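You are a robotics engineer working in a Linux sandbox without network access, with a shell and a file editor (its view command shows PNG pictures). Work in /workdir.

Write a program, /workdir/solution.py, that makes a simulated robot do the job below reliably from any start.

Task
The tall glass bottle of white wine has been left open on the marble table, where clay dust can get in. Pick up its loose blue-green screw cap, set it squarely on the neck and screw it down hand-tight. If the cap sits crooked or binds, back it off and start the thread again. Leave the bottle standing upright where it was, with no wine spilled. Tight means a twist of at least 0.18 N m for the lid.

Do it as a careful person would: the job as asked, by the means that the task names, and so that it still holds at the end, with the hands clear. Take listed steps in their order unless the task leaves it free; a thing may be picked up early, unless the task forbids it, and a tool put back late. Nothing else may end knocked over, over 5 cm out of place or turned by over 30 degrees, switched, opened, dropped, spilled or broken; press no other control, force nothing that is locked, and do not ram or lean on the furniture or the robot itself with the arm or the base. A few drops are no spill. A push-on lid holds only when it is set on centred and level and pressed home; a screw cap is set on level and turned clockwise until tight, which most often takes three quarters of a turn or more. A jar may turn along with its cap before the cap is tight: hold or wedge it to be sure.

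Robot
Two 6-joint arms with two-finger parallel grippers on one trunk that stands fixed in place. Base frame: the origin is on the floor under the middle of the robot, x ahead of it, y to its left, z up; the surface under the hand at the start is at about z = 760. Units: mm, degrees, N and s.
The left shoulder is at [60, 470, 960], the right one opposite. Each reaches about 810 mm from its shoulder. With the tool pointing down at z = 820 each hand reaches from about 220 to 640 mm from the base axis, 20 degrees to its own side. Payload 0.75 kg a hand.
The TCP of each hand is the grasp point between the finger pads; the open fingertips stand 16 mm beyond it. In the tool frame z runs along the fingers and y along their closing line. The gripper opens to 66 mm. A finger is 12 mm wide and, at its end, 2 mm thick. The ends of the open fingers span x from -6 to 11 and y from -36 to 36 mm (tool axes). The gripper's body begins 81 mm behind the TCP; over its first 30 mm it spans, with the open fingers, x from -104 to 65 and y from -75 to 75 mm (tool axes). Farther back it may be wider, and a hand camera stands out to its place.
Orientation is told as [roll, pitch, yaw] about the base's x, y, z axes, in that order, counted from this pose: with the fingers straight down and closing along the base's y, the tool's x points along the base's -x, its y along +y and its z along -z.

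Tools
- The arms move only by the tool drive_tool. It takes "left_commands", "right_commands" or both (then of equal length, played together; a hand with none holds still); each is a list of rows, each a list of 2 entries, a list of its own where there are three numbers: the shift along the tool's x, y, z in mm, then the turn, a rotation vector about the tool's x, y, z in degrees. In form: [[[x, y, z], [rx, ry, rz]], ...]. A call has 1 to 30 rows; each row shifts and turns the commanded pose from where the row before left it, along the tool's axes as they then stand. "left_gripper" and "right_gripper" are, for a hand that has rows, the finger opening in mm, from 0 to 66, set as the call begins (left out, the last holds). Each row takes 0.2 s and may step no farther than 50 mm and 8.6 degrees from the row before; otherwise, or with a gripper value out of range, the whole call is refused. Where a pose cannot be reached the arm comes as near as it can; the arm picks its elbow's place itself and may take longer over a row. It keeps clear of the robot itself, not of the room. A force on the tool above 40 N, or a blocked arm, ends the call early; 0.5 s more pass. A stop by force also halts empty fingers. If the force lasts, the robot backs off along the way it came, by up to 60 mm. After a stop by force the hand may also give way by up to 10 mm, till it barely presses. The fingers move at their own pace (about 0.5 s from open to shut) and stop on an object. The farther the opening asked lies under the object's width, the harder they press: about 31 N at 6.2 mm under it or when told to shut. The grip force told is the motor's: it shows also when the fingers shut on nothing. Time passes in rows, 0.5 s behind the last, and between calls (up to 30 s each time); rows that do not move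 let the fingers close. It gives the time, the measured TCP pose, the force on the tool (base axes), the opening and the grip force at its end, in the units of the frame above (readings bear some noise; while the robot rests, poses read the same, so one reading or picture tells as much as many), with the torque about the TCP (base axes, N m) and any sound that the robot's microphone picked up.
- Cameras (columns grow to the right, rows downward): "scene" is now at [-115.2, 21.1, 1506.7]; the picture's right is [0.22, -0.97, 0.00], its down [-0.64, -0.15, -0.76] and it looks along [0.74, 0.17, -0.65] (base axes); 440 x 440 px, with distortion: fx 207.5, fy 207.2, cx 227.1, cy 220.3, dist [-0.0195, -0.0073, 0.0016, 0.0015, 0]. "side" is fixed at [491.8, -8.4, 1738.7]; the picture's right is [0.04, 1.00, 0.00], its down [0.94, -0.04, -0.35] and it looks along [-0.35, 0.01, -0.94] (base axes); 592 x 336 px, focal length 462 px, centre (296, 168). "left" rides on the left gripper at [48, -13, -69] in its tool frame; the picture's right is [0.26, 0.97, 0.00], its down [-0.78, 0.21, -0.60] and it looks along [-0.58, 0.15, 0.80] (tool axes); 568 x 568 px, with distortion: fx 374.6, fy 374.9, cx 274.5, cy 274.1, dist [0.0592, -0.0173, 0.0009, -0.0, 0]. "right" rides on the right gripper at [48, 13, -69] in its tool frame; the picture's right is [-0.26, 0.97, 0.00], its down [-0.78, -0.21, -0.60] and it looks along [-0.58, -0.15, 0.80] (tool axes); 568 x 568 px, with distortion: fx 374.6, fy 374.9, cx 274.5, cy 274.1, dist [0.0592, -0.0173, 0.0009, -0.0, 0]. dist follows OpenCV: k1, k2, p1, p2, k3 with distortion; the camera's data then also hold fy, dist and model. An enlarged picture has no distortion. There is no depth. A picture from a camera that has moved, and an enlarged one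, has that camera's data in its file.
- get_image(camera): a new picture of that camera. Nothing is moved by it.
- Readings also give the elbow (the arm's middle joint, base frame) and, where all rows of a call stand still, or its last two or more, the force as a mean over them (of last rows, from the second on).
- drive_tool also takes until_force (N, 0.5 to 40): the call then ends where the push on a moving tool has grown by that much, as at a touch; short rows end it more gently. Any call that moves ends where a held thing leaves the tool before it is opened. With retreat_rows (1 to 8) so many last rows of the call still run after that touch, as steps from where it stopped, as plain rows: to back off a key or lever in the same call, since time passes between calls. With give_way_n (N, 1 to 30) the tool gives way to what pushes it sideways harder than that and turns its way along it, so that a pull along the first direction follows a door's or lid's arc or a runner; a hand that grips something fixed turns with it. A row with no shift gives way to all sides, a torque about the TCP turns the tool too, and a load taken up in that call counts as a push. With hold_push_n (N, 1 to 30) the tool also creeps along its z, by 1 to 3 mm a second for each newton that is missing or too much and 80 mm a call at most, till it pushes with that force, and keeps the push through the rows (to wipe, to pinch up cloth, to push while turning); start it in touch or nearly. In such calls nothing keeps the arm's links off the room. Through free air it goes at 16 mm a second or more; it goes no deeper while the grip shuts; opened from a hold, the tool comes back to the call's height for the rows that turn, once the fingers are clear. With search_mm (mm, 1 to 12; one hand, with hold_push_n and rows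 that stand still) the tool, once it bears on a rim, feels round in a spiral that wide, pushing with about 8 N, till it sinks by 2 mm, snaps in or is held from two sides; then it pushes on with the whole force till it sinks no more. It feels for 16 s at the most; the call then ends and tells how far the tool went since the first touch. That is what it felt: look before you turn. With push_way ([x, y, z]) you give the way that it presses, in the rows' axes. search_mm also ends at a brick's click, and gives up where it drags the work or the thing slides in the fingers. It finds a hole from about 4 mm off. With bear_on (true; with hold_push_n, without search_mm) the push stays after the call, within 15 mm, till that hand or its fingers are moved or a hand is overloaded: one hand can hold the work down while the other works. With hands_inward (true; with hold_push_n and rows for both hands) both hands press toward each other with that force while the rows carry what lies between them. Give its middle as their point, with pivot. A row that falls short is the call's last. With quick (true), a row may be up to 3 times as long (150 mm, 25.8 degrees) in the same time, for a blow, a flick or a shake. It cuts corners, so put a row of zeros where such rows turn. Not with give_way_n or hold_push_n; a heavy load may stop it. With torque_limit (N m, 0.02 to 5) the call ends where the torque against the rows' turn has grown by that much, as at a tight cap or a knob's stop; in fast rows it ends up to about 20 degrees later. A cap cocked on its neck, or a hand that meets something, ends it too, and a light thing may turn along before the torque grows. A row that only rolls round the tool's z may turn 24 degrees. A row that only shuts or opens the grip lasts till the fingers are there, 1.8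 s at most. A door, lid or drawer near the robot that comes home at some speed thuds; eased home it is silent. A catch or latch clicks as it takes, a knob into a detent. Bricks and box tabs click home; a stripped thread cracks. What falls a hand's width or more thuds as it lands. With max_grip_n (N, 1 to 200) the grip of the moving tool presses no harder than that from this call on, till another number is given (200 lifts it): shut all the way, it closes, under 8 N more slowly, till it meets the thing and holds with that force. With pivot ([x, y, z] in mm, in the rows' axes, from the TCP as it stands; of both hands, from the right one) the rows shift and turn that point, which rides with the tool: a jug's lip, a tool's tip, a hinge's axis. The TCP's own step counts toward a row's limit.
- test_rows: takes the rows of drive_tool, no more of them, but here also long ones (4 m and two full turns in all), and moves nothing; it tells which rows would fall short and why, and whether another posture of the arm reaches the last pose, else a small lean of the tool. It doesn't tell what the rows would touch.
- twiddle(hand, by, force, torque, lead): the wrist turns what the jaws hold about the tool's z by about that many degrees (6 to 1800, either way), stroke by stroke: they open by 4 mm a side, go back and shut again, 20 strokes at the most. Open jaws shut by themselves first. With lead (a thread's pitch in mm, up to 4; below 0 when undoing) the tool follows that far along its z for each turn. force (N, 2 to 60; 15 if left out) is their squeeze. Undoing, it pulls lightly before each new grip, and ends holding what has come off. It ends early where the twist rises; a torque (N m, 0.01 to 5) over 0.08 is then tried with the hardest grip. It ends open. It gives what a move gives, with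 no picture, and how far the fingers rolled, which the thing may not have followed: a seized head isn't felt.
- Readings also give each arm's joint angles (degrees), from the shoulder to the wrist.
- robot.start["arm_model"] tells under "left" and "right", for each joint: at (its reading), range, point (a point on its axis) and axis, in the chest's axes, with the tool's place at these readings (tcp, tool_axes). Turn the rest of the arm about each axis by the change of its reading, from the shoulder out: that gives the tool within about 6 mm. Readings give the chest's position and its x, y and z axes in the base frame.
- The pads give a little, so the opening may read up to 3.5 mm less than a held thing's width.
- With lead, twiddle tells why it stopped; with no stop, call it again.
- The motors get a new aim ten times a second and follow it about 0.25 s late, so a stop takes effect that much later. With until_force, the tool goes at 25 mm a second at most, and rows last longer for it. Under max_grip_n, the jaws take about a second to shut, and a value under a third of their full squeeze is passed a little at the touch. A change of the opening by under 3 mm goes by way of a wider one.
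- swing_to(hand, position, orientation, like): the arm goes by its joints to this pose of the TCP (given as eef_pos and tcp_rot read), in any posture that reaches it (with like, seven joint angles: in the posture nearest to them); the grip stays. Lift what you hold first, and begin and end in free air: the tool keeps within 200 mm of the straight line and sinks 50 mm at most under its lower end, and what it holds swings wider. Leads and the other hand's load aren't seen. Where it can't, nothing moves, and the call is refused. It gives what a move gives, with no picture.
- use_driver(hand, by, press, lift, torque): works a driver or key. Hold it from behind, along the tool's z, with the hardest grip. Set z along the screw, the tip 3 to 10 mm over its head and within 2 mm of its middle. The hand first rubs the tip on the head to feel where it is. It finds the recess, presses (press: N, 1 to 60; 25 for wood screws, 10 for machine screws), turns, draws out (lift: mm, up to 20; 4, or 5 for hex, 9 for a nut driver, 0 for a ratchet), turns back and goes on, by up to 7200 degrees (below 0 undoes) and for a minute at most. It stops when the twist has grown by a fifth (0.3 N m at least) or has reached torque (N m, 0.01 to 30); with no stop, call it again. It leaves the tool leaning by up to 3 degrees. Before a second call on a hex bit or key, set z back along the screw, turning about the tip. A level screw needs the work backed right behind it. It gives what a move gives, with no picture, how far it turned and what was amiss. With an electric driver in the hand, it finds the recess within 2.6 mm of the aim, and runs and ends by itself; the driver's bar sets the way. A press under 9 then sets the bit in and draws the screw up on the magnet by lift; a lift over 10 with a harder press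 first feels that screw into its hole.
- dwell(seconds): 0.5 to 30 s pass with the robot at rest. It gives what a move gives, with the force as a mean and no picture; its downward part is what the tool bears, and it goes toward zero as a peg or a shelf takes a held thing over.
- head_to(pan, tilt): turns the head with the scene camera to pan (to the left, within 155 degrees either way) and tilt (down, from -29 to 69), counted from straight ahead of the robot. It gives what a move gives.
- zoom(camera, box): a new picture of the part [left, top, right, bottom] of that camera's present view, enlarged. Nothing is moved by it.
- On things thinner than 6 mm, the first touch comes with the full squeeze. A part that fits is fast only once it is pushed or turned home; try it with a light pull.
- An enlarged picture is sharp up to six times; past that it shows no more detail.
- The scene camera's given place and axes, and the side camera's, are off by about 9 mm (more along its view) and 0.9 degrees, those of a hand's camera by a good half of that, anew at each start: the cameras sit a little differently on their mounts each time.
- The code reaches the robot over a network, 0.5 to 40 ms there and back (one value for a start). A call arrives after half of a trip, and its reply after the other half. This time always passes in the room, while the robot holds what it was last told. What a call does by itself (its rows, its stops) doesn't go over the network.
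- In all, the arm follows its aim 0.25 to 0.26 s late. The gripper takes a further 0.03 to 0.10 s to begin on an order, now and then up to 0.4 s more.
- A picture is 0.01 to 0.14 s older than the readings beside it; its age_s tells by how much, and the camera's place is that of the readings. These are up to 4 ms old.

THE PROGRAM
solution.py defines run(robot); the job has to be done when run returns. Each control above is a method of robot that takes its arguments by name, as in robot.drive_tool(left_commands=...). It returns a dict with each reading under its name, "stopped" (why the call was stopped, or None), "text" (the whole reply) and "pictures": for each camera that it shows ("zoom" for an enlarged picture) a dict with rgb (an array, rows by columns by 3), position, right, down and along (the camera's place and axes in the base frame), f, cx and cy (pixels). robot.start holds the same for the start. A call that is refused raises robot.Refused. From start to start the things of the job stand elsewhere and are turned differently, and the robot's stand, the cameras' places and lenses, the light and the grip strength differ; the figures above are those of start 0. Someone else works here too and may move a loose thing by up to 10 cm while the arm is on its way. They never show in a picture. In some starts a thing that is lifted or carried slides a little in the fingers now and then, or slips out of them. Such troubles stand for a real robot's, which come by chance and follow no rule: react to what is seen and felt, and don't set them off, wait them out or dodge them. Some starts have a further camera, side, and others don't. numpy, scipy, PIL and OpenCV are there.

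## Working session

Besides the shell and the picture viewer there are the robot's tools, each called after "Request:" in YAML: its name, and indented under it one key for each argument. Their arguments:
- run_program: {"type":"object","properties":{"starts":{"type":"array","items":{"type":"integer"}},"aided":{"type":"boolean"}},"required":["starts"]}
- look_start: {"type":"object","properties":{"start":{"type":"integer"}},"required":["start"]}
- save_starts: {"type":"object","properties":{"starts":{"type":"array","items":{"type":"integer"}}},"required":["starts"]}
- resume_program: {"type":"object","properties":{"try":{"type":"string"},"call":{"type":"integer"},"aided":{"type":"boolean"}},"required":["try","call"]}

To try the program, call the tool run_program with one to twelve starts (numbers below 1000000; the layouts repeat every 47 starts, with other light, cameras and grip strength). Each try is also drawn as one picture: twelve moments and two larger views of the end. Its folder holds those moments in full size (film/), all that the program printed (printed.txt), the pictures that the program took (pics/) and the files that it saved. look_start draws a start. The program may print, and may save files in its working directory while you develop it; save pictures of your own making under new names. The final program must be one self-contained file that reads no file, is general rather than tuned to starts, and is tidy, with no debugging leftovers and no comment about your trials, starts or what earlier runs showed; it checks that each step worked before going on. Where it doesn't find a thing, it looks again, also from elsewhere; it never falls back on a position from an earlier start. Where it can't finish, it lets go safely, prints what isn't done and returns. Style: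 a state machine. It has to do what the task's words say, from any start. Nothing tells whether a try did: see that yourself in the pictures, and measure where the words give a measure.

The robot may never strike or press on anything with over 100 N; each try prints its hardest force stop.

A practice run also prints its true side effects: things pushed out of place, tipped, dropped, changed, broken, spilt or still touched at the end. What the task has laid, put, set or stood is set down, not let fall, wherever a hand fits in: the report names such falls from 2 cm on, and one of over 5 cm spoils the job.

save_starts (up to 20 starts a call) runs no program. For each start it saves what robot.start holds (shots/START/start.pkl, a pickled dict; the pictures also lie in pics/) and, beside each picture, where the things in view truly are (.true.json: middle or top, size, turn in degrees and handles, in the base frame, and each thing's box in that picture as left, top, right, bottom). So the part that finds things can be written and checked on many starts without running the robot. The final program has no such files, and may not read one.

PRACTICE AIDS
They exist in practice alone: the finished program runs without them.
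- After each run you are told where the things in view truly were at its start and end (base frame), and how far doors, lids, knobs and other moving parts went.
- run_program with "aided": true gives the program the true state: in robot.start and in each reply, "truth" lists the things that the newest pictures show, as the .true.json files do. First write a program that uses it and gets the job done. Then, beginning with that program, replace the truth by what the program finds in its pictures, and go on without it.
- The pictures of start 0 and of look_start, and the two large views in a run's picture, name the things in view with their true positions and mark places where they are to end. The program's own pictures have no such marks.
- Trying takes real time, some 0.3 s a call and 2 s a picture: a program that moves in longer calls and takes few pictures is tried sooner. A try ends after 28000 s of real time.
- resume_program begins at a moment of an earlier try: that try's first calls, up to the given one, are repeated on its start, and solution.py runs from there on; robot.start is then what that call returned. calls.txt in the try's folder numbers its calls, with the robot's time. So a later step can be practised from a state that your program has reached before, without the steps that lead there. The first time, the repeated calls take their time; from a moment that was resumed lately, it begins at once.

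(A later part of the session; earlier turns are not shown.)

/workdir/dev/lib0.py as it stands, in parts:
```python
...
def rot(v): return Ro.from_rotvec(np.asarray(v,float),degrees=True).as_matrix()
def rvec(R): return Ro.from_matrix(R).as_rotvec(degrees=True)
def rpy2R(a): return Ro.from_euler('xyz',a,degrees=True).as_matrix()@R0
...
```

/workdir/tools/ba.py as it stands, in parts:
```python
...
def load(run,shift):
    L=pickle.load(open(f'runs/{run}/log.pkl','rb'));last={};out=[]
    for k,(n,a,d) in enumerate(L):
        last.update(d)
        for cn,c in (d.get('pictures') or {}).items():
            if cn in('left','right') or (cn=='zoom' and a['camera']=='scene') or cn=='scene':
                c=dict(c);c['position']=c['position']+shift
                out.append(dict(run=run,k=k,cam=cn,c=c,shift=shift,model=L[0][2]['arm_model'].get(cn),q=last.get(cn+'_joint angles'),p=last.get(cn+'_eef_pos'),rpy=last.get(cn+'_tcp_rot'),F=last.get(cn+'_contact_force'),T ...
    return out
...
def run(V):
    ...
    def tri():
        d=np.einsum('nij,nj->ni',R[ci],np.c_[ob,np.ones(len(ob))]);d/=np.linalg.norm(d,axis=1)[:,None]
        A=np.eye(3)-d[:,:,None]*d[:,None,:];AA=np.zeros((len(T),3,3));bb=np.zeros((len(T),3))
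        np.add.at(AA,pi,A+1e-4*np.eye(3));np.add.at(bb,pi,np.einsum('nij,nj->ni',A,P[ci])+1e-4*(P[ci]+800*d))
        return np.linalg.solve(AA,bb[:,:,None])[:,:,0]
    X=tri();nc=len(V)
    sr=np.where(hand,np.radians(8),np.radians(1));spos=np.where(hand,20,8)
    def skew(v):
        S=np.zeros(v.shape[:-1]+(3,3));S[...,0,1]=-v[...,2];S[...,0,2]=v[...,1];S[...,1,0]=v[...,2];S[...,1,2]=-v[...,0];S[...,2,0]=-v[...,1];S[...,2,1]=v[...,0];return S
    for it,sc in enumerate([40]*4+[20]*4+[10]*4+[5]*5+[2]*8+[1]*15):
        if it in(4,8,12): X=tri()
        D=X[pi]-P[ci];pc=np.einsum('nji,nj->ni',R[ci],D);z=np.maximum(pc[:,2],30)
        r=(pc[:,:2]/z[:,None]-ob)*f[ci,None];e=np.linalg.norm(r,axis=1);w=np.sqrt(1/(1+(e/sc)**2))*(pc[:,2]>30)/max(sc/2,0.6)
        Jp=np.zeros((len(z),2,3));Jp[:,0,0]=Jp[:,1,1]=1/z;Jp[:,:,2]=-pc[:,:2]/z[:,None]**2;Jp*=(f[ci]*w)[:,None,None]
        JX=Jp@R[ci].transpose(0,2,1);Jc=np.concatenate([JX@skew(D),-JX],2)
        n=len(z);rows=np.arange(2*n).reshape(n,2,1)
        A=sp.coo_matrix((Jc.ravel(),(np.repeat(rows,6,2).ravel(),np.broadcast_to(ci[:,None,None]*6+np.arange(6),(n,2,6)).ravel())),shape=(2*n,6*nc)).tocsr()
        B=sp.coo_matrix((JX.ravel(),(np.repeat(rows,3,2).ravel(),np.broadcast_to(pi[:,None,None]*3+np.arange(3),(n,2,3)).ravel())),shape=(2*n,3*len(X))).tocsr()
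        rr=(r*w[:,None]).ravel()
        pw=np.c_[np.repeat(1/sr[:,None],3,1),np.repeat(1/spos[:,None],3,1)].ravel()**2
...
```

```bash
cd /workdir; cat > tools/stic.py <<'E'
import pickle,sys,numpy as np
sys.path.insert(0,'dev');from lib0 import *
np.set_printoptions(precision=2,suppress=True,linewidth=190)
J=[0,1,3,4,5,6]
def fk(m,q):
    R=np.eye(3);t=np.zeros(3);ax=[];pt=[]
    for i,j in enumerate(J):
        a=np.array(m['axis'][j]);p=np.array(m['point'][j])+[0,0,960]
        ax.append(R@a);pt.append(R@p+t)
        Rj=rot(a*(q[i]-m['at'][j]));t=t+R@(p-Rj@p);R=R@Rj
    return R@(np.array(m['tcp'])+[0,0,960])+t,R@np.array(m['tool_axes']).T,np.array(ax),np.array(pt)
run,h=sys.argv[1:3]
L=pickle.load(open(f'runs/{run}/log.pkl','rb'));m=L[0][2]['arm_model'][h]
pc=np.array(L[0][2][h+'_eef_pos']);Rc=rpy2R(L[0][2][h+'_tcp_rot']);q0=np.array(L[0][2][h+'_joint angles'])[J]
for k,(n,a,d) in enumerate(L):
    if n!='drive_tool':continue
    for s,w in a.get(h+'_commands',[]): pc=pc+Rc@s;Rc=Rc@rot(w)
    q=np.array(d[h+'_joint angles'])[J];p,R,ax,pt=fk(m,q)
    Jm=np.r_[np.radians(np.cross(ax,p-pt)).T,ax.T]
    e=np.linalg.solve(Jm,np.r_[pc-d[h+'_eef_pos'],rvec(Rc@rpy2R(d[h+'_tcp_rot']).T)])
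    tf=np.array([ax[j]@(np.cross((p-pt[j])/1000,d[h+'_contact_force'])+d[h+'_torque']) for j in range(6)])
    print(k,'dq',np.round(q-q0,1),'lag',e,'tau',tf);q0=q
E
python3 tools/stic.py 004_start0 right;python3 tools/stic.py 005_start8 right
```

```text
5 dq [ 0.   0.   0.1  0.  -0.2  0. ] lag [-0.01  0.1  -0.27  0.04  0.31  0.01] tau [-0.01 -2.18 -4.17  0.06 -3.04 -0.05]
6 dq [0.  0.  0.1 0.  0.  0. ] lag [-0.04  0.12 -0.33  0.04  0.35 -0.02] tau [-0.   -2.4  -4.21  0.07 -2.93 -0.05]
7 dq [0. 0. 0. 0. 0. 0.] lag [-0.04  0.14 -0.38  0.04  0.38 -0.02] tau [-0.18 -1.95 -3.73 -0.02 -2.7  -0.02]
8 dq [0. 0. 0. 0. 0. 0.] lag [-0.04  0.16 -0.44  0.04  0.42 -0.02] tau [-0.1  -2.15 -3.66  0.02 -2.48 -0.03]
9 dq [-30.  -54.1  84.9  26.9 -69.  -99.8] lag [-0.21 -0.01 -0.21  0.01 -0.01 -0.15] tau [-0.49 -0.79 -4.46  0.52 -1.99 -0.04]
10 dq [-0.1  0.   0.1  0.4 -0.1 -0.2] lag [-0.15  0.08 -0.44 -0.24  0.25 -0.11] tau [-0.35 -0.46 -4.34  0.58 -2.   -0.03]
11 dq [ 0.   0.   0.1  0.  -0.1  0. ] lag [-0.07  0.02 -0.38 -0.4   0.15  0.04] tau [-0.17 -0.24 -3.67  0.53 -1.7  -0.03]
12 dq [-0.4  0.   0.   0.2  0.  -0.4] lag [ 0.08  0.22 -0.52 -0.37  0.23  0.11] tau [-0.09  0.17 -1.98  0.27 -1.28 -0.04]
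13 dq [0. 0. 0. 0. 0. 0.] lag [-0.04  0.41 -0.64 -0.26  0.22 -0.06] tau [ 0.13  0.54 -0.67  0.13 -0.51 -0.03]
14 dq [-0.4  0.   0.   0.3  0.  -0.7] lag [ 0.21  0.74 -0.85 -0.5   0.19  0.36] tau [ 0.82  0.96  2.74 -0.21  1.24 -0.04]
15 dq [-0.7  0.2 -0.1  0.6  0.  -0.8] lag [ 0.22  1.24 -1.25 -0.39  0.28  0.19] tau [ 1.41  1.18  4.54 -0.36  2.16 -0.06]
16 dq [-0.1  0.1 -0.1  0.2  0.1 -0.3] lag [ 0.49  0.96 -1.06 -0.76  0.25  0.72] tau [ 0.68  0.58  2.42 -0.28  1.02 -0.06]
17 dq [0.  0.  0.  0.  0.1 0. ] lag [ 0.66  0.77 -0.92 -0.99  0.14  1.  ] tau [ 0.88  0.94  2.85 -0.27  1.1  -0.09]
18 dq [0.  0.  0.  0.  0.  0.1] lag [ 0.91  0.38 -0.61 -1.13  0.    1.23] tau [-0.24  0.64  1.44 -0.42  0.15 -0.06]
19 dq [ 0.5  0.   0.  -0.3  0.   0.7] lag [ 0.96 -0.31 -0.22 -1.26  0.    1.31] tau [-1.02 -0.28 -4.03  0.45 -2.39  0.04]
20 dq [ 0.   0.   0.  -0.1  0.1  0.1] lag [ 0.93 -0.27 -0.68 -1.34  0.29  1.42] tau [-0.54  1.27  0.13 -0.11 -0.89  0.04]
21 dq [ 0.2  0.   0.  -0.4  0.4  0.6] lag [ 0.84 -0.28 -1.02 -1.15  0.3   1.15] tau [-0.66  2.56  3.08 -0.7   0.23  0.04]
22 dq [ 0.   0.  -0.6 -0.2  0.8  0.3] lag [ 0.74 -0.3  -1.09 -1.13  0.15  1.08] tau [ 0.42  3.4   4.21 -0.49  0.73  0.02]
23 dq [ 0.1 -0.1 -0.1  0.   0.   0.2] lag [ 0.66 -0.27 -0.65 -0.91 -0.23  0.72] tau [-0.86  1.64  1.5  -0.58  0.32  0.01]
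24 dq [ 0.   0.   0.   0.  -0.4  0. ] lag [ 0.73 -0.27 -0.21 -0.93 -0.34  0.69] tau [-0.96  0.58 -0.4  -0.36 -0.31 -0.01]
25 dq [ 0.   0.   0.2  0.3 -0.5 -0.7] lag [ 0.75 -0.26  0.31 -1.04 -0.49  0.95] tau [-0.08 -0.98 -4.23  0.67 -1.68 -0.04]
26 dq [ 16.6  42.4   9.   96.1 -39.9 -93.9] lag [ 0.22  0.73 -0.22  2.12  0.26 -1.93] tau [ 0.03 -0.66  3.06 -0.23 -0.76 -0.03]
1 dq [-11.7 -18.9  31.4   0.1 -12.2 -21.4] lag [-0.06 -1.    0.23 -0.19 -0.25 -0.42] tau [ 0.09 -0.75 -4.67  0.05 -2.94  0.08]
4 dq [  0.8  -4.6   9.5  -1.8  -9.5 -14. ] lag [ 0.2  -0.81  0.28 -0.35 -0.31 -0.57] tau [-0.44 -0.54 -4.79 -0.2  -3.02  0.02]
7 dq [ -4.7  -4.9  11.6   0.8 -12.3 -19.9] lag [-0.28 -0.73  0.34  0.12 -0.33 -0.49] tau [ 0.2  -0.75 -4.88  0.02 -2.86  0.07]
10 dq [ -5.9  -6.2  12.2   6.6 -15.1 -21.9] lag [-0.13 -0.56  0.01  0.11 -0.14 -0.3 ] tau [-0.12 -0.32 -4.92  0.09 -2.97  0.  ]
13 dq [ -7.1  -3.    9.6  15.3 -10.3 -27.6] lag [ 0.19 -0.63  0.03 -0.4  -0.11  0.11] tau [-0.36 -0.1  -4.49  0.48 -2.59 -0.05]
16 dq [  5.1  -6.8  11.7   1.  -23.7  13.8] lag [ 0.62 -0.5   0.19 -1.07 -0.64  1.08] tau [-1.61 -0.09 -4.17  0.02 -2.33  0.02]
19 dq [ 12.2  -1.1   1.  -38.8  -2.   55.1] lag [ 0.24  0.27 -0.62 -0.31  0.34 -0.06] tau [-0.64  0.97  0.54 -0.07 -0.1   0.07]
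22 dq [  8.2   5.3  -7.  -16.   17.1  31.9] lag [ 0.1   1.06 -1.01  0.2   0.41 -0.25] tau [-1.23  0.91  4.53  0.54  2.21 -0.01]
25 dq [-13.2   0.3   4.9  20.3  -1.3 -11.5] lag [-0.36  0.89  0.27  0.06  0.03 -0.26] tau [ 0.85 -1.78 -2.56  0.06 -0.76 -0.04]
28 dq [-10.4   5.9   2.1  11.9  -0.2 -55.6] lag [-0.27  1.11 -0.01 -0.52 -0.17 -0.29] tau [ 0.19 -0.77 -0.14 -0.02  0.03 -0.04]
31 dq [ 1.2 12.2 -3.3  3.5 -2.9 -1.1] lag [ 0.28  0.91 -0.44 -0.49 -0.35  0.58] tau [ 0.62  0.96  4.65  0.07  2.61 -0.03]
34 dq [  0.7   6.3   2.   13.1 -16.5 -24.5] lag [ 0.27  0.96  0.56 -0.1  -0.9  -0.16] tau [-0.08 -2.79 -2.86  0.11 -0.63 -0.08]
37 dq [  6.9   1.8   7.  -19.8 -21.5  42.8] lag [ 0.33  0.96  0.29 -3.75 -0.49  3.48] tau [-0.57 -2.92 -3.31 -0.01 -1.06  0.05]
40 dq [  1.6  -1.2 -11.2  -1.3  35.1  20.2] lag [ 0.01 -0.72 -0.79 -0.58  0.53  1.02] tau [ 0.44  2.98  2.67  0.1   0.38 -0.13]
43 dq [-3.5 -4.6 -9.3  5.4 22.9 13.1] lag [-0.03 -0.74 -1.2  -0.28  0.99  0.89] tau [ 0.56  2.26  1.7   0.15 -0.26 -0.06]
46 dq [-0.1 -2.7 -6.8  0.   9.5 25.2] lag [ 0.14 -0.67 -1.04 -0.29  0.69  0.72] tau [ 0.21  2.85  2.37 -0.05 -0.28 -0.02]
49 dq [ -2.1   2.9 -14.6   3.9  19.3 -41. ] lag [-0.02  1.37 -1.64 -0.21  0.91 -0.32] tau [ 0.35  1.19  4.77 -0.13  2.32  0.03]
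52 dq [  4.3  -0.6  -1.7  -3.2 -25.  -25.6] lag [ 0.28 -1.09 -0.05 -0.17 -0.06 -0.51] tau [-0.66 -0.94 -5.4  -0.22 -3.34  0.06]
55 dq [ -5.5  -5.1  10.4  18.  -21.7 -28.4] lag [ 0.16 -0.59 -0.27 -0.07 -0.04 -0.09] tau [-0.34 -0.28 -4.66  0.36 -2.75 -0.02]
58 dq [ -3.3  -5.5  16.3  34.4 -21.1 -33.3] lag [ 0.12 -1.03  0.26 -0.37 -0.61  0.32] tau [-0.73  0.78 -3.79  0.45 -1.66 -0.08]
61 dq [   8.    -0.3   18.4  118.2   -4.8 -109.5] lag [ 0.37  0.87  0.19  1.45  0.28 -1.15] tau [-0.6  -3.18 -3.64  0.12  1.31 -0.07]
64 dq [-0.2 -4.6  1.5  3.1 -8.4 -0.2] lag [  -4.06  -78.97   18.32   66.05 -115.83  -34.77] tau [ 0.68  2.32 -1.71 -0.05  0.43  0.02]
```

```bash
cd /workdir; cat > dev/p1_geom.py <<'E'
import itertools
from dataclasses import dataclass, field

import cv2
import numpy as np
from scipy import ndimage, sparse
from scipy.optimize import least_squares
from scipy.spatial.transform import Rotation

UP = np.array([0.0, 0.0, 1.0])
FINGERS_DOWN = np.diag([-1.0, 1.0, -1.0])
JOINTS = [0, 1, 3, 4, 5, 6]
HANDS = ("left", "right")


# ---------------------------------------------------------------- geometry

def unit(v):
    v = np.asarray(v, float)
    return v / np.maximum(np.linalg.norm(v, axis=-1, keepdims=True), 1e-12)


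def rot(vector):
    """Rotation matrix of a rotation vector in degrees."""
    return cv2.Rodrigues(np.radians(np.asarray(vector, float)))[0]


def rotvec(matrix):
    return Rotation.from_matrix(matrix).as_rotvec(degrees=True)


def angle_between(a, b):
    return float(np.degrees(np.arccos(np.clip(unit(a) @ unit(b), -1, 1))))


def azimuth(v):
    return float(np.degrees(np.arctan2(v[1], v[0])))


def heading(degrees):
    return np.array([np.cos(np.radians(degrees)), np.sin(np.radians(degrees)), 0.0])


def wrap(degrees):
    return (degrees + 180.0) % 360.0 - 180.0


def leaning(towards, lean):
    """Tool axes with the fingers raised by `lean` from straight down to the compass way `towards`."""
    return rot([0, 0, towards]) @ rot([0, -lean, 0]) @ FINGERS_DOWN


def skew(v):
    out = np.zeros(v.shape[:-1] + (3, 3))
    out[..., 0, 1], out[..., 0, 2], out[..., 1, 2] = -v[..., 2], v[..., 1], -v[..., 0]
    return out - np.swapaxes(out, -1, -2)


@dataclass
class Pose:
    p: np.ndarray
    R: np.ndarray

    def __mul__(self, other):
        return Pose(self.p + self.R @ other.p, self.R @ other.R)

    def inverse(self):
        return Pose(-self.R.T @ self.p, self.R.T)

    def outer(self, points):
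        return np.asarray(points, float) @ self.R.T + self.p

    def inner(self, points):
        return (np.asarray(points, float) - self.p) @ self.R

    def shifted(self, by):
        return Pose(self.p + by, self.R)

    def turned(self, vector, about):
        turn = rot(vector)
        return Pose(about + turn @ (self.p - about), turn @ self.R)

    def minus(self, other):
        """Shift (mm) and turn (degrees), in base axes, that lead from `other` to this pose."""
        return np.r_[self.p - other.p, rotvec(self.R @ other.R.T)]

    def plus(self, step):
        return Pose(self.p + step[:3], rot(step[3:]) @ self.R)


class View:
    """A picture with its lens and the pose of its camera."""

    def __init__(self, camera, picture, joints=None):
        self.camera, self.joints, self.rgb = camera, joints, picture["rgb"]
        self.f = float(picture["f"])
        self.K = np.array([[self.f, 0, picture["cx"] - 0.5],
                           [0, picture.get("fy", self.f), picture["cy"] - 0.5], [0, 0, 1]])
        self.dist = np.array(picture.get("dist", np.zeros(5)), float)
        u, _, vt = np.linalg.svd(np.array([picture["right"], picture["down"], picture["along"]]).T)
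        self.told = self.pose = Pose(np.array(picture["position"], float), u @ vt)
        self.size = np.array(self.rgb.shape[1::-1])

    def project(self, points):
        """Pixels of base-frame points; what lies far outside the lens's field lands far off the picture."""
        local = self.pose.inner(points)
        x = local[..., :2] / np.maximum(local[..., 2:], 1e-3)
        r2 = np.minimum((x * x).sum(-1, keepdims=True), 2.5)
        k1, k2, p1, p2, k3 = self.dist
        tangential = np.array([p2, p1])
        x = x * (1 + r2 * (k1 + r2 * (k2 + r2 * k3)) + 2 * np.clip(x @ tangential, -0.1, 0.1)[..., None]) + r2 * tangential
        return np.clip(x * self.K.diagonal()[:2] + self.K[:2, 2], -3e4, 3e4)

    def normalised(self, pixels):
        return cv2.undistortPoints(np.asarray(pixels, float).reshape(-1, 1, 2), self.K, self.dist)[:, 0]

    def rays(self, pixels):
        x = self.normalised(pixels)
        return unit(np.c_[x, np.ones(len(x))] @ self.pose.R.T)

    def at_height(self, pixel, z):
        ray = self.rays(pixel)[0]
        return self.pose.p + ray * (z - self.pose.p[2]) / min(ray[2], -1e-3)

    def shows(self, pixels, margin=0):
        return ((pixels >= margin) & (pixels <= self.size - 1 - margin)).all(-1)

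    def scale(self, point):
        """Pixels per mm at a point."""
        return self.f / max(self.pose.inner(point)[2], 1.0)


class Chain:
    """Kinematics of one arm: three joints that place the wrist and three that meet in it."""

    def __init__(self, model, chest):
        self.axes = unit(np.array(model["axis"])[JOINTS] @ chest.R.T)
        self.points = chest.outer(np.array(model["point"])[JOINTS])
        self.home = chest * Pose(np.array(model["tcp"]), Rotation.from_matrix(np.array(model["tool_axes"]).T).as_matrix())
        self.home, self.axes, self.points = self.frames(-np.array(model["at"])[JOINTS])
        self.limits = np.array(model["range"])[JOINTS]
        self.shoulder, elbow, wrist = self.points[[1, 2, 4]]
        self.upper, self.fore = np.linalg.norm(elbow - self.shoulder), np.linalg.norm(wrist - elbow)
        self.hand = np.linalg.norm(self.home.p - wrist)
        self.crook = angle_between(elbow - self.shoulder, wrist - elbow)

    def frames(self, q):
        """The tool's pose and each joint's axis and point at the joint angles q."""
        link, axes, points = Pose(np.zeros(3), np.eye(3)), [], []
        for axis, point, angle in zip(self.axes, self.points, q):
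            axes.append(link.R @ axis)
            points.append(link.outer(point))
            turn = rot(axis * angle)
            link = link * Pose(point - turn @ point, turn)
        return link * self.home, np.array(axes), np.array(points)

    def pose(self, q):
        return self.frames(q)[0]

    def jacobian(self, q, at=None):
        tool, axes, points = self.frames(q)
        return np.r_[np.radians(np.cross(axes, (tool.p if at is None else at) - points)).T, axes.T]

    def spare_reach(self, pose):
        return self.upper + self.fore - np.linalg.norm(pose.p - self.hand * pose.R[:, 2] - self.shoulder)

    def solutions(self, pose):
        """Elbow-up joint angles for a pose: one set for each way of bending the wrist."""
        reach = pose.p - self.hand * pose.R[:, 2] - self.shoulder
        span = np.linalg.norm(reach)
        if not 100 < span < self.upper + self.fore:
            return []
        at_shoulder, at_wrist = (np.degrees(np.arccos((a * a + span * span - b * b) / (2 * a * span)))
                                 for a, b in ((self.upper, self.fore), (self.fore, self.upper)))
        q = np.zeros(6)
        q[:3] = (azimuth(reach) * self.axes[0, 2], angle_between(reach, UP) - at_shoulder - self.crook,
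                 at_shoulder + at_wrist + self.crook)
        straight, axes, _ = self.frames(q)
        basis = np.array([np.cross(axes[4], axes[3]), axes[4], axes[3]]).T
        turn = basis.T @ pose.R @ straight.R.T @ basis
        roll, bend, spin = np.degrees([np.arctan2(turn[1, 2], turn[0, 2]), np.arccos(np.clip(turn[2, 2], -1, 1)),
                                       np.arctan2(turn[2, 1], -turn[2, 0])])
        sense = np.sign(axes[3] @ axes[5])
        both = [np.r_[q[:3], wrap(np.array([roll + flip, side * bend, sense * (spin + flip)]))]
                for side, flip in ((1, 0), (-1, 180))]
        return [s for s in both if (s > self.limits[:, 0] + 3).all() and (s < self.limits[:, 1] - 3).all()]

    def nearest(self, pose, like):
        return min(self.solutions(pose), key=lambda q: np.abs(q - like).sum(), default=None)
E
cat > dev/p2_calib.py <<'E'


# ---------------------------------------------------------------- self-calibration

class Calibration:
    """The joints' zero errors and the cameras' mounting errors, found from the room's features in many views."""

    PRIOR = np.r_[np.tile([1.2, 1.2, 1.2, 2.5, 2.5, 2.5, 1.5, 1.5, 1.5, 0.5, 0.5, 0.5], 2), [5.0] * 3, [0.5] * 3]
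    PLAY = np.array([0.6, 0.6, 0.6, 0.06, 0.06, 0.06])
    JOINT = {"left": slice(0, 6), "right": slice(12, 18)}
    MOUNT = {"left": slice(6, 12), "right": slice(18, 24), "scene": slice(24, 30)}

    def __init__(self, chains):
        self.chains = chains
        self.values = np.zeros(len(self.PRIOR))
        self.covariance = np.diag(self.PRIOR ** 2)

    def offsets(self, hand):
        return self.values[self.JOINT[hand]]

    def true(self, hand, q, told):
        """Where something on the hand truly is, given where the motors say it is."""
        chain = self.chains[hand]
        return chain.pose(q + self.offsets(hand)) * chain.pose(q).inverse() * told

    def camera_pose(self, view):
        mount = self.values[self.MOUNT[view.camera]]
        pose = view.told * Pose(mount[:3], rot(mount[3:]))
        return pose if view.joints is None else self.true(view.camera, view.joints, pose)

    def tilt_doubt(self, hand, q):
        """Standard deviation, in degrees, of the hand camera's tilt at the joint angles q."""
        tool = self.chains[hand].pose(q)
        gain = np.zeros((3, len(self.values)))
        gain[:, self.JOINT[hand]] = self.chains[hand].jacobian(q)[3:]
        return float(np.sqrt(np.trace((gain @ self.covariance @ gain.T)[:2, :2]))) if tool else 0.0

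    def _sensitivity(self, view):
        gain = np.zeros((6, len(self.values)))
        gain[:, self.MOUNT[view.camera]] = np.kron(np.eye(2), view.pose.R)
        if view.joints is not None:
            q = view.joints + self.offsets(view.camera)
            gain[:, self.JOINT[view.camera]] = self.chains[view.camera].jacobian(q, view.pose.p)
        return gain

    @staticmethod
    def _features(view):
        if not hasattr(view, "features"):
            mask = cv2.dilate(robot_mask(view), np.ones((21, 21))) == 0
            sift = cv2.SIFT_create(900, contrastThreshold=0.015, enable_precise_upscale=True)
            keys, descriptors = sift.detectAndCompute(cv2.cvtColor(view.rgb, cv2.COLOR_RGB2GRAY), mask.astype(np.uint8))
            small = [i for i, key in enumerate(keys) if key.size < 14]
            view.features = None
            if len(small) >= 15:
                descriptors = descriptors[small]
                view.features = (view.normalised([keys[i].pt for i in small]),
                                 np.sqrt(descriptors / descriptors.sum(1, keepdims=True)))
        return view.features

    def _tracks(self, views):
        """Features that are seen in three views or more: view number, track number and direction of each sighting."""
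        features = [self._features(view) for view in views]
        first = np.cumsum([0] + [len(f[0]) if f else 0 for f in features])
        links = [np.zeros((0, 2), int)]
        for i, j in itertools.combinations(range(len(views)), 2):
            if not (features[i] and features[j]) or views[i].pose.R[:, 2] @ views[j].pose.R[:, 2] < 0.5:
                continue
            (xi, di), (xj, dj) = features[i], features[j]
            distance = 2 - 2 * di @ dj.T
            two = np.partition(distance, 1, axis=1)
            a = np.flatnonzero(two[:, 0] < 0.58 * two[:, 1])
            b = distance[a].argmin(1)
            if len(a) < 14:
                continue
            _, agree = cv2.findEssentialMat(xi[a], xj[b], np.eye(3), cv2.USAC_ACCURATE, 0.999, 1.2 / views[i].f)
            if agree is not None and agree.sum() >= 12:
                links.append(np.c_[a + first[i], b + first[j]][agree[:, 0] > 0])
        links = np.concatenate(links)
        graph = sparse.coo_matrix((np.ones(len(links)), links.T), shape=(first[-1],) * 2)
        track = sparse.csgraph.connected_components(graph, directed=False)[1]
        seen_in = np.repeat(np.arange(len(views)), np.diff(first))
        sightings = np.bincount(track)
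        distinct = np.bincount(np.unique(track * len(views) + seen_in) // len(views))
        keep = ((sightings >= 3) & (sightings == distinct))[track]
        directions = np.concatenate([np.zeros((0, 2))] + [f[0] for f in features if f])
        return seen_in[keep], np.unique(track[keep], return_inverse=True)[1], directions[keep]

    def fit(self, views):
        """Bundle adjustment. Returns how many sightings of each view agree with the result."""
        seen_in, track, seen = self._tracks(views)
        if len(track) < 60:
            return np.zeros(len(views), int)
        n, count, shared = len(track), track.max() + 1, len(self.values)
        focal = np.array([min(view.f, 500) for view in views])[seen_in, None]
        sigma = np.r_[self.PRIOR, np.concatenate([self.PLAY * (0.1 if v.joints is None else 1) for v in views])]
        play = np.zeros((len(views), 6))

        def blocks(jacobian, owner):
            return sparse.bsr_matrix((jacobian, owner, np.arange(n + 1)),
                                     shape=(2 * n, jacobian.shape[2] * (owner.max() + 1))).tocsr()

        for step, tolerance in enumerate(np.repeat([40, 20, 10, 5, 2, 1], [4, 3, 3, 3, 4, 6])):
            for view, own in zip(views, play):
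                view.pose = self.camera_pose(view).plus(own)
            R = np.array([view.pose.R for view in views])[seen_in]
            P = np.array([view.pose.p for view in views])[seen_in]
            if step in (0, 4, 7, 10):
                ray = unit(np.einsum("nij,nj->ni", R, np.c_[seen, np.ones(n)]))
                across = np.eye(3) * 1.0001 - ray[:, :, None] * ray[:, None, :]
                lhs, rhs = np.zeros((count, 3, 3)), np.zeros((count, 3))
                np.add.at(lhs, track, across)
                np.add.at(rhs, track, np.einsum("nij,nj->ni", across, P + 800 * ray))
                points = np.linalg.solve(lhs, rhs[..., None])[..., 0]
            offset = points[track] - P
            local = np.einsum("nji,nj->ni", R, offset)
            depth = np.maximum(local[:, 2:], 30)
            residual = (local[:, :2] / depth - seen) * focal
            error = np.linalg.norm(residual, axis=1) + 1e3 * (local[:, 2] < 30)
            weight = ((1 + (error / tolerance) ** 2) ** -0.5 / max(tolerance / 2, 0.6))[:, None]
            lens = np.concatenate([np.tile(np.eye(2), (n, 1, 1)), -(local[:, :2] / depth)[..., None]], 2)
            by_point = (lens * (focal * weight / depth)[..., None]) @ R.transpose(0, 2, 1)
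            by_view = np.concatenate([-by_point, np.radians(by_point @ skew(offset))], 2)
            A, B, r = blocks(by_view, seen_in), blocks(by_point, track), (residual * weight).ravel()
            inner = np.zeros((count, 3, 3))
            np.add.at(inner, track, by_point.transpose(0, 2, 1) @ by_point)
            inner += np.eye(3) * (1e-6 + 1e-4 * (tolerance > 2) * np.trace(inner, axis1=1, axis2=2)[:, None, None])
            inner = sparse.bsr_matrix((np.linalg.inv(inner), np.arange(count), np.arange(count + 1))).tocsr()
            mixed = A.T @ B
            gain = np.c_[np.concatenate([self._sensitivity(view) for view in views]), np.eye(play.size)][:A.shape[1]]
            normal = gain.T @ (A.T @ A - mixed @ inner @ mixed.T).toarray() @ gain + np.diag(sigma ** -2)
            slope = gain.T @ (A.T @ r - mixed @ (inner @ (B.T @ r))) + np.r_[self.values, play.ravel()] / sigma ** 2
            change = -np.linalg.solve(normal, slope)
            points -= (inner @ (B.T @ r + mixed.T @ (gain @ change))).reshape(-1, 3)
            self.values += change[:shared]
            play += change[shared:].reshape(-1, 6)
        self.covariance = np.linalg.inv(normal)[:shared, :shared]
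        self.points, self.play = points, play
        return np.bincount(seen_in[error < 1.5], minlength=len(views))


def robot_mask(view):
    """The large near-black patches of a picture: fingers, arms and the robot's stand."""
    dark = (view.rgb.max(2) < 75).astype(np.uint8)
    return cv2.morphologyEx(dark, cv2.MORPH_OPEN, np.ones((9, 9)))
E
cat > tools/off.py <<'E'
import pickle,sys,glob,time
import numpy as np
np.set_printoptions(precision=2,suppress=True,linewidth=190)
for f in sorted(glob.glob('/workdir/dev/p[0-9]*.py')): exec(compile(open(f).read(),f,'exec'))
def loadlog(run): return pickle.load(open(f'/workdir/runs/{run}/log.pkl','rb'))
def chains_of(st):
    chest=Pose(np.array(st['chest position']),np.array(st['chest axes']).T)
    return {h:Chain(st['arm_model'][h],chest) for h in HANDS}
def views_of(L):
    last={};out=[]
    for k,(n,a,d) in enumerate(L):
        last.update(d)
        for cn,c in (d.get('pictures') or {}).items():
            cam=a['camera'] if cn=='zoom' else cn
            v=View(cam,c,np.array(last[cam+'_joint angles'])[JOINTS] if cam in HANDS else None);v.k=k;v.zoom=cn=='zoom';v.last=dict(last);out.append(v)
    return out
def told(d,h): return Pose(np.array(d[h+'_eef_pos']),Rotation.from_euler('xyz',d[h+'_tcp_rot'],degrees=True).as_matrix()@FINGERS_DOWN)
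E
cat > /tmp/t.py <<'E'
exec(open('/workdir/tools/off.py').read())
for run in ['005_start0','005_start8']:
    L=loadlog(run);ch=chains_of(L[0][2]);V=views_of(L)
    if run[-1]=='0':
        for h in HANDS:
            print(ch[h].upper,ch[h].fore,ch[h].hand,ch[h].crook)
            for v in [v for v in V if v.camera==h][::5]:
                t=told(v.last,h);print(v.joints,ch[h].nearest(t,v.joints)-v.joints,t.inner(v.told.p))
    for name,sel in [('all',lambda v:v.camera in HANDS or (v.camera=='scene' and v.k>60)),('few',lambda v:(v.camera in HANDS and (v.k-2)//3 in (0,2,4,5,7,18)) or (v.camera=='scene' and v.k in(67,68))),('few2',lambda v:(v.camera in HANDS and (v.k-2)//3 in (1,3,6,8,17,19)))]:
        c=Calibration(ch);W=[v for v in V if sel(v)];t=time.time();n=c.fit(W);print(name,n,'%.1f s'%(time.time()-t))
        for h in HANDS:
            print('  ',h,c.offsets(h),c.values[c.MOUNT[h]],'sd',np.sqrt(c.covariance.diagonal()[c.JOINT[h]]))
            q=ch[h].solutions(Pose(np.array([390,40,1060.]),leaning(-55 if h=='left' else 55,45)))[0]
            print('      at work',c.true(h,q,ch[h].pose(q)).minus(ch[h].pose(q)),c.tilt_doubt(h,q))
        print('   scene',c.values[24:],'play',c.play.std(0))
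E
python3 /tmp/t.py
```

```text
305.89674728574687 299.92334020113094 199.71062703211442 11.213113618840609
[ 60.4  26.1  31.9  -0.1 122.6  60.3] [ 0.02  0.01 -0.01  0.01  0.05  0.03] [ 48.84 -13.49 -68.27]
[ 14.2 -25.2 120.1  26.4  70.  -61.6] [-0.07 -0.05 -0.02 -0.05  0.05 -0.03] [ 48.19 -13.77 -68.09]
[ 16.1 -21.5 134.4   5.6  51.9 -31.6] [-0.1   0.02  0.13  0.04 -0.12 -0.06] [ 47.82 -13.87 -68.73]
[ 29.   -8.9 122.8   0.6  67.   28.4] [ 0.03  0.02 -0.05 -0.05  0.06  0.06] [ 48.53 -13.35 -68.36]
[ 18.6 -18.8 123.5  60.5  41.9 -76.7] [-0.03  0.05 -0.04  0.04 -0.02 -0.03] [ 48.66 -13.85 -68.55]
305.8717705183006 299.92580749207826 199.71633042926925 11.220673464320031
[ 60.2  22.9  37.5   0.  120.4  60.1] [ 0.02  0.04 -0.08  0.04  0.06 -0.01] [ 48.36  13.14 -68.83]
[ 31.5 -14.6 111.3  21.1  61.3 -44.9] [-0.03 -0.05  0.08  0.   -0.01  0.  ] [ 47.49  13.24 -68.7 ]
[ 33.2 -10.5 123.8  -0.3  50.6 -11.3] [ 0.07  0.07 -0.07 -0.01 -0.03  0.08] [ 48.18  13.55 -68.73]
[ 40.5   3.9 108.9   0.5  68.4  39.9] [ 0.03 -0.05  0.02 -0.03 -0.04  0.11] [ 48.16  13.36 -69.08]
[ 33.8  -7.6 112.9  53.2  29.2 -63.6] [ 0.04  0.02  0.03  0.14 -0.12 -0.19] [ 47.87  13.32 -69.1 ]
all [ 95  57  84 119  85 112 129 188 177 205 142 149 194 168 148 141 121 152  84  89  98  90  73  71  40  63  36  52  58  40  92  64  24  53  95  96 171 221 203 201 166 124  80  19   8 122 120
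  98  51 103] 10.1 s
   left [-1.19 -0.34 -0.28  1.2   2.48  2.65] [-2.33 -0.56  4.24  0.22 -0.35 -0.1 ] sd [0.11 0.16 0.13 0.04 0.03 0.48]
      at work [ 2.75  9.49 -0.39 -0.39  3.62  3.07] 0.3484821970988415
   right [ 0.91 -0.14 -0.28 -0.35 -2.04 -0.86] [-2.79  3.61  0.95 -0.15 -0.82 -0.32] sd [0.09 0.17 0.14 0.04 0.03 0.48]
      at work [-4.9   9.52  8.85  1.55 -2.1   1.63] 0.3497914099832031
   scene [ 6.34  5.35  0.83  0.36 -1.09 -1.02] play [0.22 0.19 0.21 0.03 0.03 0.03]
few [ 22  33  38  95  67  84  82  98  32  43  80 107  20  17] 0.7 s
   left [-1.29 -0.15 -0.98  1.1   2.7   2.35] [-0.34 -0.77  0.88  0.25 -0.27 -0.28] sd [0.35 0.46 0.44 0.17 0.14 0.51]
      at work [ 4.9   8.58  2.53 -0.43  3.2   2.92] 0.5000879375755695
   right [ 0.54 -0.27 -0.48 -0.02 -1.88 -0.62] [-1.52  3.07  0.85 -0.05 -0.66 -0.35] sd [0.25 0.37 0.33 0.17 0.1  0.51]
      at work [-2.18  7.68 11.29  1.96 -1.77  1.06] 0.4815282207610388
   scene [-0.43 -0.33  2.55  0.11 -0.64 -0.33] play [0.24 0.28 0.19 0.02 0.02 0.02]
few2 [ 49  59  90  94  61  81  39  27  96 105  55  55] 0.5 s
   left [-1.47 -0.61 -0.67  1.15  2.52  2.54] [-1.17 -0.45  3.49  0.16 -0.28 -0.19] sd [0.88 0.55 0.38 0.18 0.1  0.5 ]
      at work [ 5.3  10.63  4.9  -0.8   3.14  3.25] 0.5809356072300909
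   right [-1.28 -0.45 -0.03 -0.43 -1.98 -0.96] [-1.79  2.88  0.99 -0.13 -0.72 -0.37] sd [0.42 0.51 0.38 0.16 0.09 0.5 ]
      at work [14.15 -4.52 10.06  1.43 -2.26 -0.49] 0.5524419132692758
   scene [0. 0. 0. 0. 0. 0.] play [0.3  0.26 0.24 0.03 0.03 0.03]
all [ 74  62  92 100 125 145 157 177 208 184 177 148 211 184 156 179 164 134 134  86 116 108  83  83  45  41  52  54  56  63 110  87  40  62 112  93 191 209 239 160 181 130  74   4   6  62  60
  44   9  57] 10.4 s
   left [-1.27 -0.05 -0.08  4.67 -1.37 -1.19] [-0.89  2.75 -3.23  0.28 -0.28 -0.06] sd [0.1  0.17 0.14 0.03 0.03 0.48]
      at work [ 4.89 -1.12  5.44 -3.57  1.93  1.31] 0.3469125214728752
   right [-0.39  0.01  0.19 -0.49  0.5  -3.37] [-3.87  3.98  6.48  0.17 -0.01  0.28] sd [0.09 0.16 0.14 0.04 0.04 0.48]
      at work [ 3.56 -4.37 -2.74 -2.23 -1.97  2.  ] 0.3508145392683123
   scene [ 3.08 -4.44  3.48 -0.17  0.85  1.55] play [0.17 0.23 0.16 0.02 0.02 0.03]
few [ 23  40  55  83  95  77 116  84  25  40 106  82  10  21] 0.6 s
   left [ 0.12 -0.69  0.16  4.4  -1.32 -1.5 ] [-0.12  1.22 -2.23  0.32 -0.15 -0.02] sd [0.32 0.41 0.39 0.18 0.13 0.51]
      at work [-6.56 -7.17  9.59 -3.54  1.35 -0.36] 0.5047403053713069
   right [-0.54  0.2   0.37 -0.66  0.63 -3.49] [-4.21  3.26  3.98  0.26 -0.14  0.24] sd [0.27 0.35 0.31 0.17 0.1  0.51]
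      at work [ 4.92 -5.9  -6.4  -2.79 -1.9   1.96] 0.48795921134828946
   scene [ 1.5   1.94  7.33 -0.17  1.22  0.68] play [0.24 0.35 0.15 0.02 0.02 0.03]
few2 [ 70  90 110 112  66  90  35  25 120 116  75  77] 0.5 s
   left [ 0.   -0.07  0.06  4.66 -1.4  -1.16] [-0.45  1.45 -2.25  0.18 -0.33 -0.13] sd [1.12 0.54 0.36 0.17 0.1  0.5 ]
      at work [-5.   -8.12  4.73 -3.49  2.02  0.06] 0.6035923682341957
   right [ 0.   -0.53 -0.03 -0.42  0.67 -3.33] [-3.03  2.56  4.56 -0.04  0.08  0.26] sd [1.15 0.59 0.37 0.17 0.09 0.5 ]
      at work [-0.43 -2.69  4.2  -1.68 -2.22  2.34] 0.6606152900127147
   scene [0. 0. 0. 0. 0. 0.] play [0.25 0.4  0.27 0.02 0.03 0.03]
```

```bash
cd /workdir; cat > dev/p3_rig.py <<'E'


# ---------------------------------------------------------------- the robot

class Trouble(Exception):
    """A step did not work out."""


class Rig:
    """The robot's controls in terms of true tool poses."""

    SLACK_UP = np.array([0.2, 0.9, 0.1, 0.2, 0.4, 0.2])
    SLACK_DOWN = np.array([-0.2, -0.6, -1.0, -0.2, -0.3, -0.2])

    def __init__(self, robot):
        self.robot, self.reading = robot, dict(robot.start)
        chest = Pose(np.array(self.reading["chest position"]), np.array(self.reading["chest axes"]).T)
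        self.chains = {hand: Chain(self.reading["arm_model"][hand], chest) for hand in HANDS}
        self.calibration = Calibration(self.chains)
        self.command = {hand: self.told(hand) for hand in HANDS}

    def call(self, control, **arguments):
        reply = getattr(self.robot, control)(**arguments)
        self.reading.update(reply)
        return reply

    def told(self, hand):
        turn = Rotation.from_euler("xyz", self.reading[f"{hand}_tcp_rot"], degrees=True).as_matrix()
        return Pose(np.array(self.reading[f"{hand}_eef_pos"]), turn @ FINGERS_DOWN)

    def joints(self, hand):
        return np.array(self.reading[f"{hand}_joint angles"])[JOINTS]

    def true_joints(self, hand):
        return self.joints(hand) + self.calibration.offsets(hand)

    def tool(self, hand):
        return self.calibration.true(hand, self.joints(hand), self.told(hand))

    def opening(self, hand):
        return self.reading[f"{hand}_gripper_width"]

    def force(self, hand):
        return np.array(self.reading[f"{hand}_contact_force"])

    def look(self, camera, box=None):
        if box is None:
            picture = self.call("get_image", camera=camera)["pictures"][camera]
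        else:
            picture = self.call("zoom", camera=camera, box=[float(b) for b in box])["pictures"]["zoom"]
        view = View(camera, picture, self.joints(camera) if camera in HANDS else None)
        view.pose = self.calibration.camera_pose(view)
        return view

    def _rows(self, hand, aims):
        rows, last = [], self.command[hand]
        for aim in aims:
            step = last.inverse() * aim
            rows.append([step.p.tolist(), rotvec(step.R).tolist()])
            last = aim
        return rows

    def drive(self, aims, **options):
        """Play each hand's aims (poses as the motors count them). Returns why it stopped, if it did."""
        length = max(len(path) for path in aims.values())
        aims = {hand: path + path[-1:] * (length - len(path)) for hand, path in aims.items()}
        for first in range(0, length, 30):
            rows = {f"{hand}_commands": self._rows(hand, path[first:first + 30]) for hand, path in aims.items()}
            stopped = self.call("drive_tool", **rows, **options)["stopped"]
            for hand, path in aims.items():
                self.command[hand] = self.told(hand) if stopped else path[first:first + 30][-1]
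            if stopped:
                return stopped
        return None

    def aims(self, hand, postures, speed):
        """Aims that lead through true joint angles, at most `speed` mm a row."""
        chain, offsets = self.chains[hand], self.calibration.offsets(hand)
        q = chain.nearest(self.command[hand], self.joints(hand))
        if q is None or np.abs(q - self.joints(hand)).max() > 25:
            q = self.joints(hand)
        out = [self.command[hand]]
        for posture in postures:
            goal = posture - offsets
            fine = [out[-1]] + [chain.pose(q + (goal - q) * s) for s in np.linspace(0, 1, 9)[1:]]
            steps = np.array([b.minus(a) for a, b in zip(fine, fine[1:])])
            count = max(8 * np.linalg.norm(steps[:, :3], axis=1).max() / speed,
                        8 * np.linalg.norm(steps[:, 3:], axis=1).max() / min(7.0, 0.4 * speed + 2), np.abs(goal - q).max() / 9)
            out += [chain.pose(q + (goal - q) * s) for s in np.linspace(0, 1, int(count) + 2)[1:]]
            q = goal
        return out[1:]

    def postures(self, hand, poses):
        """True joint angles along true poses, each nearest to the one before."""
        out, q = [], self.true_joints(hand)
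        for pose in poses:
            q = self.chains[hand].nearest(pose, q)
            if q is None:
                raise Trouble(f"the {hand} arm cannot reach {np.round(pose.p)}")
            out.append(q)
        return out

    def swing(self, goals, speed=30.0, **options):
        """Go by the joints: `goals` holds each hand's true joint angles."""
        stopped = self.drive({hand: self.aims(hand, [q], speed) for hand, q in goals.items()}, **options)
        if stopped:
            raise Trouble(f"a move was stopped: {stopped}")

    def line(self, hand, goal, speed=15.0, **options):
        """Go straight to a true pose."""
        start = self.tool(hand)
        way = goal.minus(start)
        count = int(max(np.linalg.norm(way[:3]) / speed, np.linalg.norm(way[3:]) / 5)) + 1
        poses = [start.plus(way * s) for s in np.linspace(0, 1, count + 1)[1:]]
        return self.drive({hand: self.aims(hand, self.postures(hand, poses), 1.6 * speed + 8)}, **options)

    def settle(self, hand, goal, within=0.6, tries=6):
        """Bring the tool closely to a true pose, leading each joint by the slack that its friction takes up."""
        chain = self.chains[hand]
        for _ in range(tries):
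            miss = goal.minus(self.tool(hand))
            if np.linalg.norm(miss[:3]) < within and np.linalg.norm(miss[3:]) < 0.8:
                break
            q = self.joints(hand)
            jacobian = chain.jacobian(q)
            inverse = np.linalg.solve(jacobian.T @ self.WEIGHT @ jacobian + 0.05 * np.eye(6), jacobian.T @ self.WEIGHT)
            needed, lead = inverse @ miss, inverse @ self.command[hand].minus(self.told(hand))
            slack = np.where(needed > 0, np.maximum(self.SLACK_UP - lead, 0), np.minimum(self.SLACK_DOWN - lead, 0))
            matters = np.abs(needed) * np.linalg.norm(np.sqrt(self.WEIGHT) @ jacobian, axis=0) > 0.4 * within
            step = jacobian @ ((needed + 0.8 * slack) * matters)
            count = int(np.linalg.norm(step[:3]) / 6 + np.linalg.norm(step[3:]) / 4) + 1
            if self.drive({hand: [self.command[hand].plus(step * (i + 1) / count) for i in range(count)]}):
                break
        return goal.minus(self.tool(hand))

    WEIGHT = np.diag([1, 1, 1, 2, 2, 2.0])

    def grip(self, hand, opening, force=200, rows=1):
        self.drive({hand: [self.command[hand]] * rows}, **{f"{hand}_gripper": opening}, max_grip_n=force)
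        return self.opening(hand)
E
cat > dev/rec.py <<'E'


import pickle as _pickle, time as _time
np.set_printoptions(precision=2, suppress=True, linewidth=170)
class Rec:
    def __init__(s,robot):
        s._r=robot;s.start=robot.start;s.Refused=robot.Refused;s.log=[('start',{},robot.start)]
    def __getattr__(s,name):
        def call(**k):
            try: d=getattr(s._r,name)(**k)
            except s.Refused as e:
                s.log.append((name,k,{'refused':str(e)}));raise
            s.log.append((name,k,d));return d
        return call
    def save(s):
        for n,k,d in s.log:
            for c in (d.get('pictures') or {}).values():
                if not isinstance(c['rgb'],bytes): c['rgb']=cv2.imencode('.png',c['rgb'])[1].tobytes()
        _pickle.dump(s.log,open('log.pkl','wb'))
    def truth(s,name):
        for n,k,d in s.log[::-1]:
            for t in d.get('truth') or []:
                if t['name']==name: return t
    def tr(s):
        f=lambda t: t and (t.get('centre'),'yaw',t.get('yaw'),'tilt',t.get('tilt'),{k:v for k,v in t.items() if k not in('name','centre','yaw','tilt','size','foot_top_z')} or '')
        return f"B{f(s.truth('white wine bottle'))} C{f(s.truth('lid'))}".replace("'",'').replace('.0,',',').replace(', ',' ')
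E
python3 - <<'E'
s=open('/workdir/tools/off.py').read()
s=s.replace("def loadlog(run): return pickle.load(open(f'/workdir/runs/{run}/log.pkl','rb'))","""def loadlog(run):
    L=pickle.load(open(f'/workdir/runs/{run}/log.pkl','rb'))
    for n,k,d in L:
        for c in (d.get('pictures') or {}).values():
            if isinstance(c['rgb'],bytes): c['rgb']=cv2.imdecode(np.frombuffer(c['rgb'],np.uint8),1)
    return L""")
open('/workdir/tools/off.py','w').write(s)
E
cat > dev/e3.py <<'E'
def run(robot):
    rec=Rec(robot);r=Rig(rec)
    try:
        rng=np.random.default_rng(0)
        g=Pose(np.array([390,-30,1140.]),leaning(55,45))
        r.swing({'left':r.chains['left'].nearest(Pose(np.array([280,400,1150.]),leaning(0,0)),r.joints('left'))})
        r.swing({'right':r.chains['right'].nearest(g,r.joints('right'))})
        print(g.minus(r.tool('right')))
        for i in range(16):
            g=g.shifted(rng.normal(size=3)*(3 if i<8 else 1)*[1,1,0]+[0,0,-2 if i%2 else 0])
            n=len(rec.log);ms=[]
            for k in range(6):
                m=r.settle('right',g,tries=1);ms.append(np.linalg.norm(m[:3]))
                if len(rec.log)-n<=k: break
            print(i,np.array(ms),m)
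    finally: rec.save()
E
cat > build.sh <<'E'
#!/bin/bash
cd /workdir; cat dev/p[0-9]*.py dev/rec.py dev/$1.py > solution.py; python3 -m py_compile solution.py; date
E
chmod +x build.sh; ./build.sh e3
```

```text
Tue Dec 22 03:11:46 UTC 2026
```

Request:
run_program:
  starts: [0]

```text
start 0: the program ran to its end; ended at 82 s after 86 calls; force stops 0; side effects: none; picture: runs/006_start0/film.png
truly, at the start (base frame, mm): white wine bottle middle [389.0, 41.0, 908.0], turned 18.0 degrees; lid middle [370.0, -70.0, 772.0], turned -180.0 degrees; glaze jar lid middle [580.0, 70.0, 844.0], turned -90.0 degrees; stirring stick middle [579.0, -80.0, 853.0], turned -177.0 degrees; glaze brush middle [571.0, -70.0, 854.0], turned -174.0 degrees
truly, at the end (base frame, mm): white wine bottle middle [389.0, 41.0, 908.0], turned 18.0 degrees; lid middle [370.0, -70.0, 772.0], turned -180.0 degrees; glaze jar lid middle [580.0, 70.0, 844.0], turned -90.0 degrees; small spray bottle trigger middle [543.0, 549.0, 940.0], turned to -0.0 degrees (shut 0.0, open 20.0); brush beaker middle [600.0, -70.0, 808.0], turned -180.0 degrees; glaze jar middle [580.0, 70.0, 804.0], turned -90.0 degrees; small spray bottle middle [548.0, 519.0, 872.0], turned -80.0 degrees
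truly, parts that move: small spray bottle trigger turns from 0 (shut) to 20 (open) degrees: -0 at the start, -0 to -0 on the way, -0 at the end
[-1.4  -2.8  11.3   1.06 -0.92  0.06]
0 [2.17 1.87 1.51 0.73 1.92 4.12] [-1.42  0.7   3.8   0.25 -0.35  0.06]
1 [3.32 0.52 0.52] [-0.41  0.1   0.3   0.08 -0.23  0.06]
2 [4.8  1.81 4.33 2.4  1.77 2.41] [ 0.   -0.26  2.4   0.29 -0.46 -0.01]
3 [2.61 0.58 0.58] [-0.09  0.57 -0.1  -0.    0.17  0.04]
4 [1.55 1.07 3.5  2.05 1.08 1.28] [-0.17 -0.99 -0.8  -0.2  -0.12  0.09]
5 [5.61 2.22 2.39 0.98 0.38 0.38] [-0.26  0.28  0.   -0.08 -0.46  0.18]
6 [1.24 2.17 2.01 2.57 1.51 2.89] [ 0.87 -1.89 -2.   -0.24 -0.    0.06]
7 [0.6  0.97 0.21 0.21] [ 0.07  0.01  0.2  -0.04 -0.23 -0.21]
8 [1.77 1.31 3.32 2.7  2.53 0.37] [ 0.07  0.3   0.2   0.12 -0.17 -0.07]
9 [1.87 1.26 1.91 1.51 1.33 2.88] [-2.05 -1.75 -1.   -0.08  0.06 -0.  ]
10 [3.98 6.86 3.23 4.93 1.5  1.55] [ 0.24  1.24  0.9   0.25 -0.17 -0.  ]
11 [1.7  2.09 1.99 2.31 1.5  3.51] [-0.22 -0.15  3.5   0.12 -0.17  0.13]
12 [0.68 1.28 2.26 2.63 0.87 0.99] [ 0.33 -0.48 -0.8  -0.33 -0.29  0.08]
13 [3.45 1.93 1.37 2.74 2.8  1.44] [ 0.82 -0.64  1.   -0.2  -0.12  0.09]
14 [4.05 2.83 1.38 6.47 0.87 2.33] [-1.83  0.35 -1.4  -0.    0.17 -0.06]
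15 [1.7  1.81 2.47 2.94 1.77 0.98] [ 0.75 -0.2   0.6   0.16 -0.11 -0.1 ]
```

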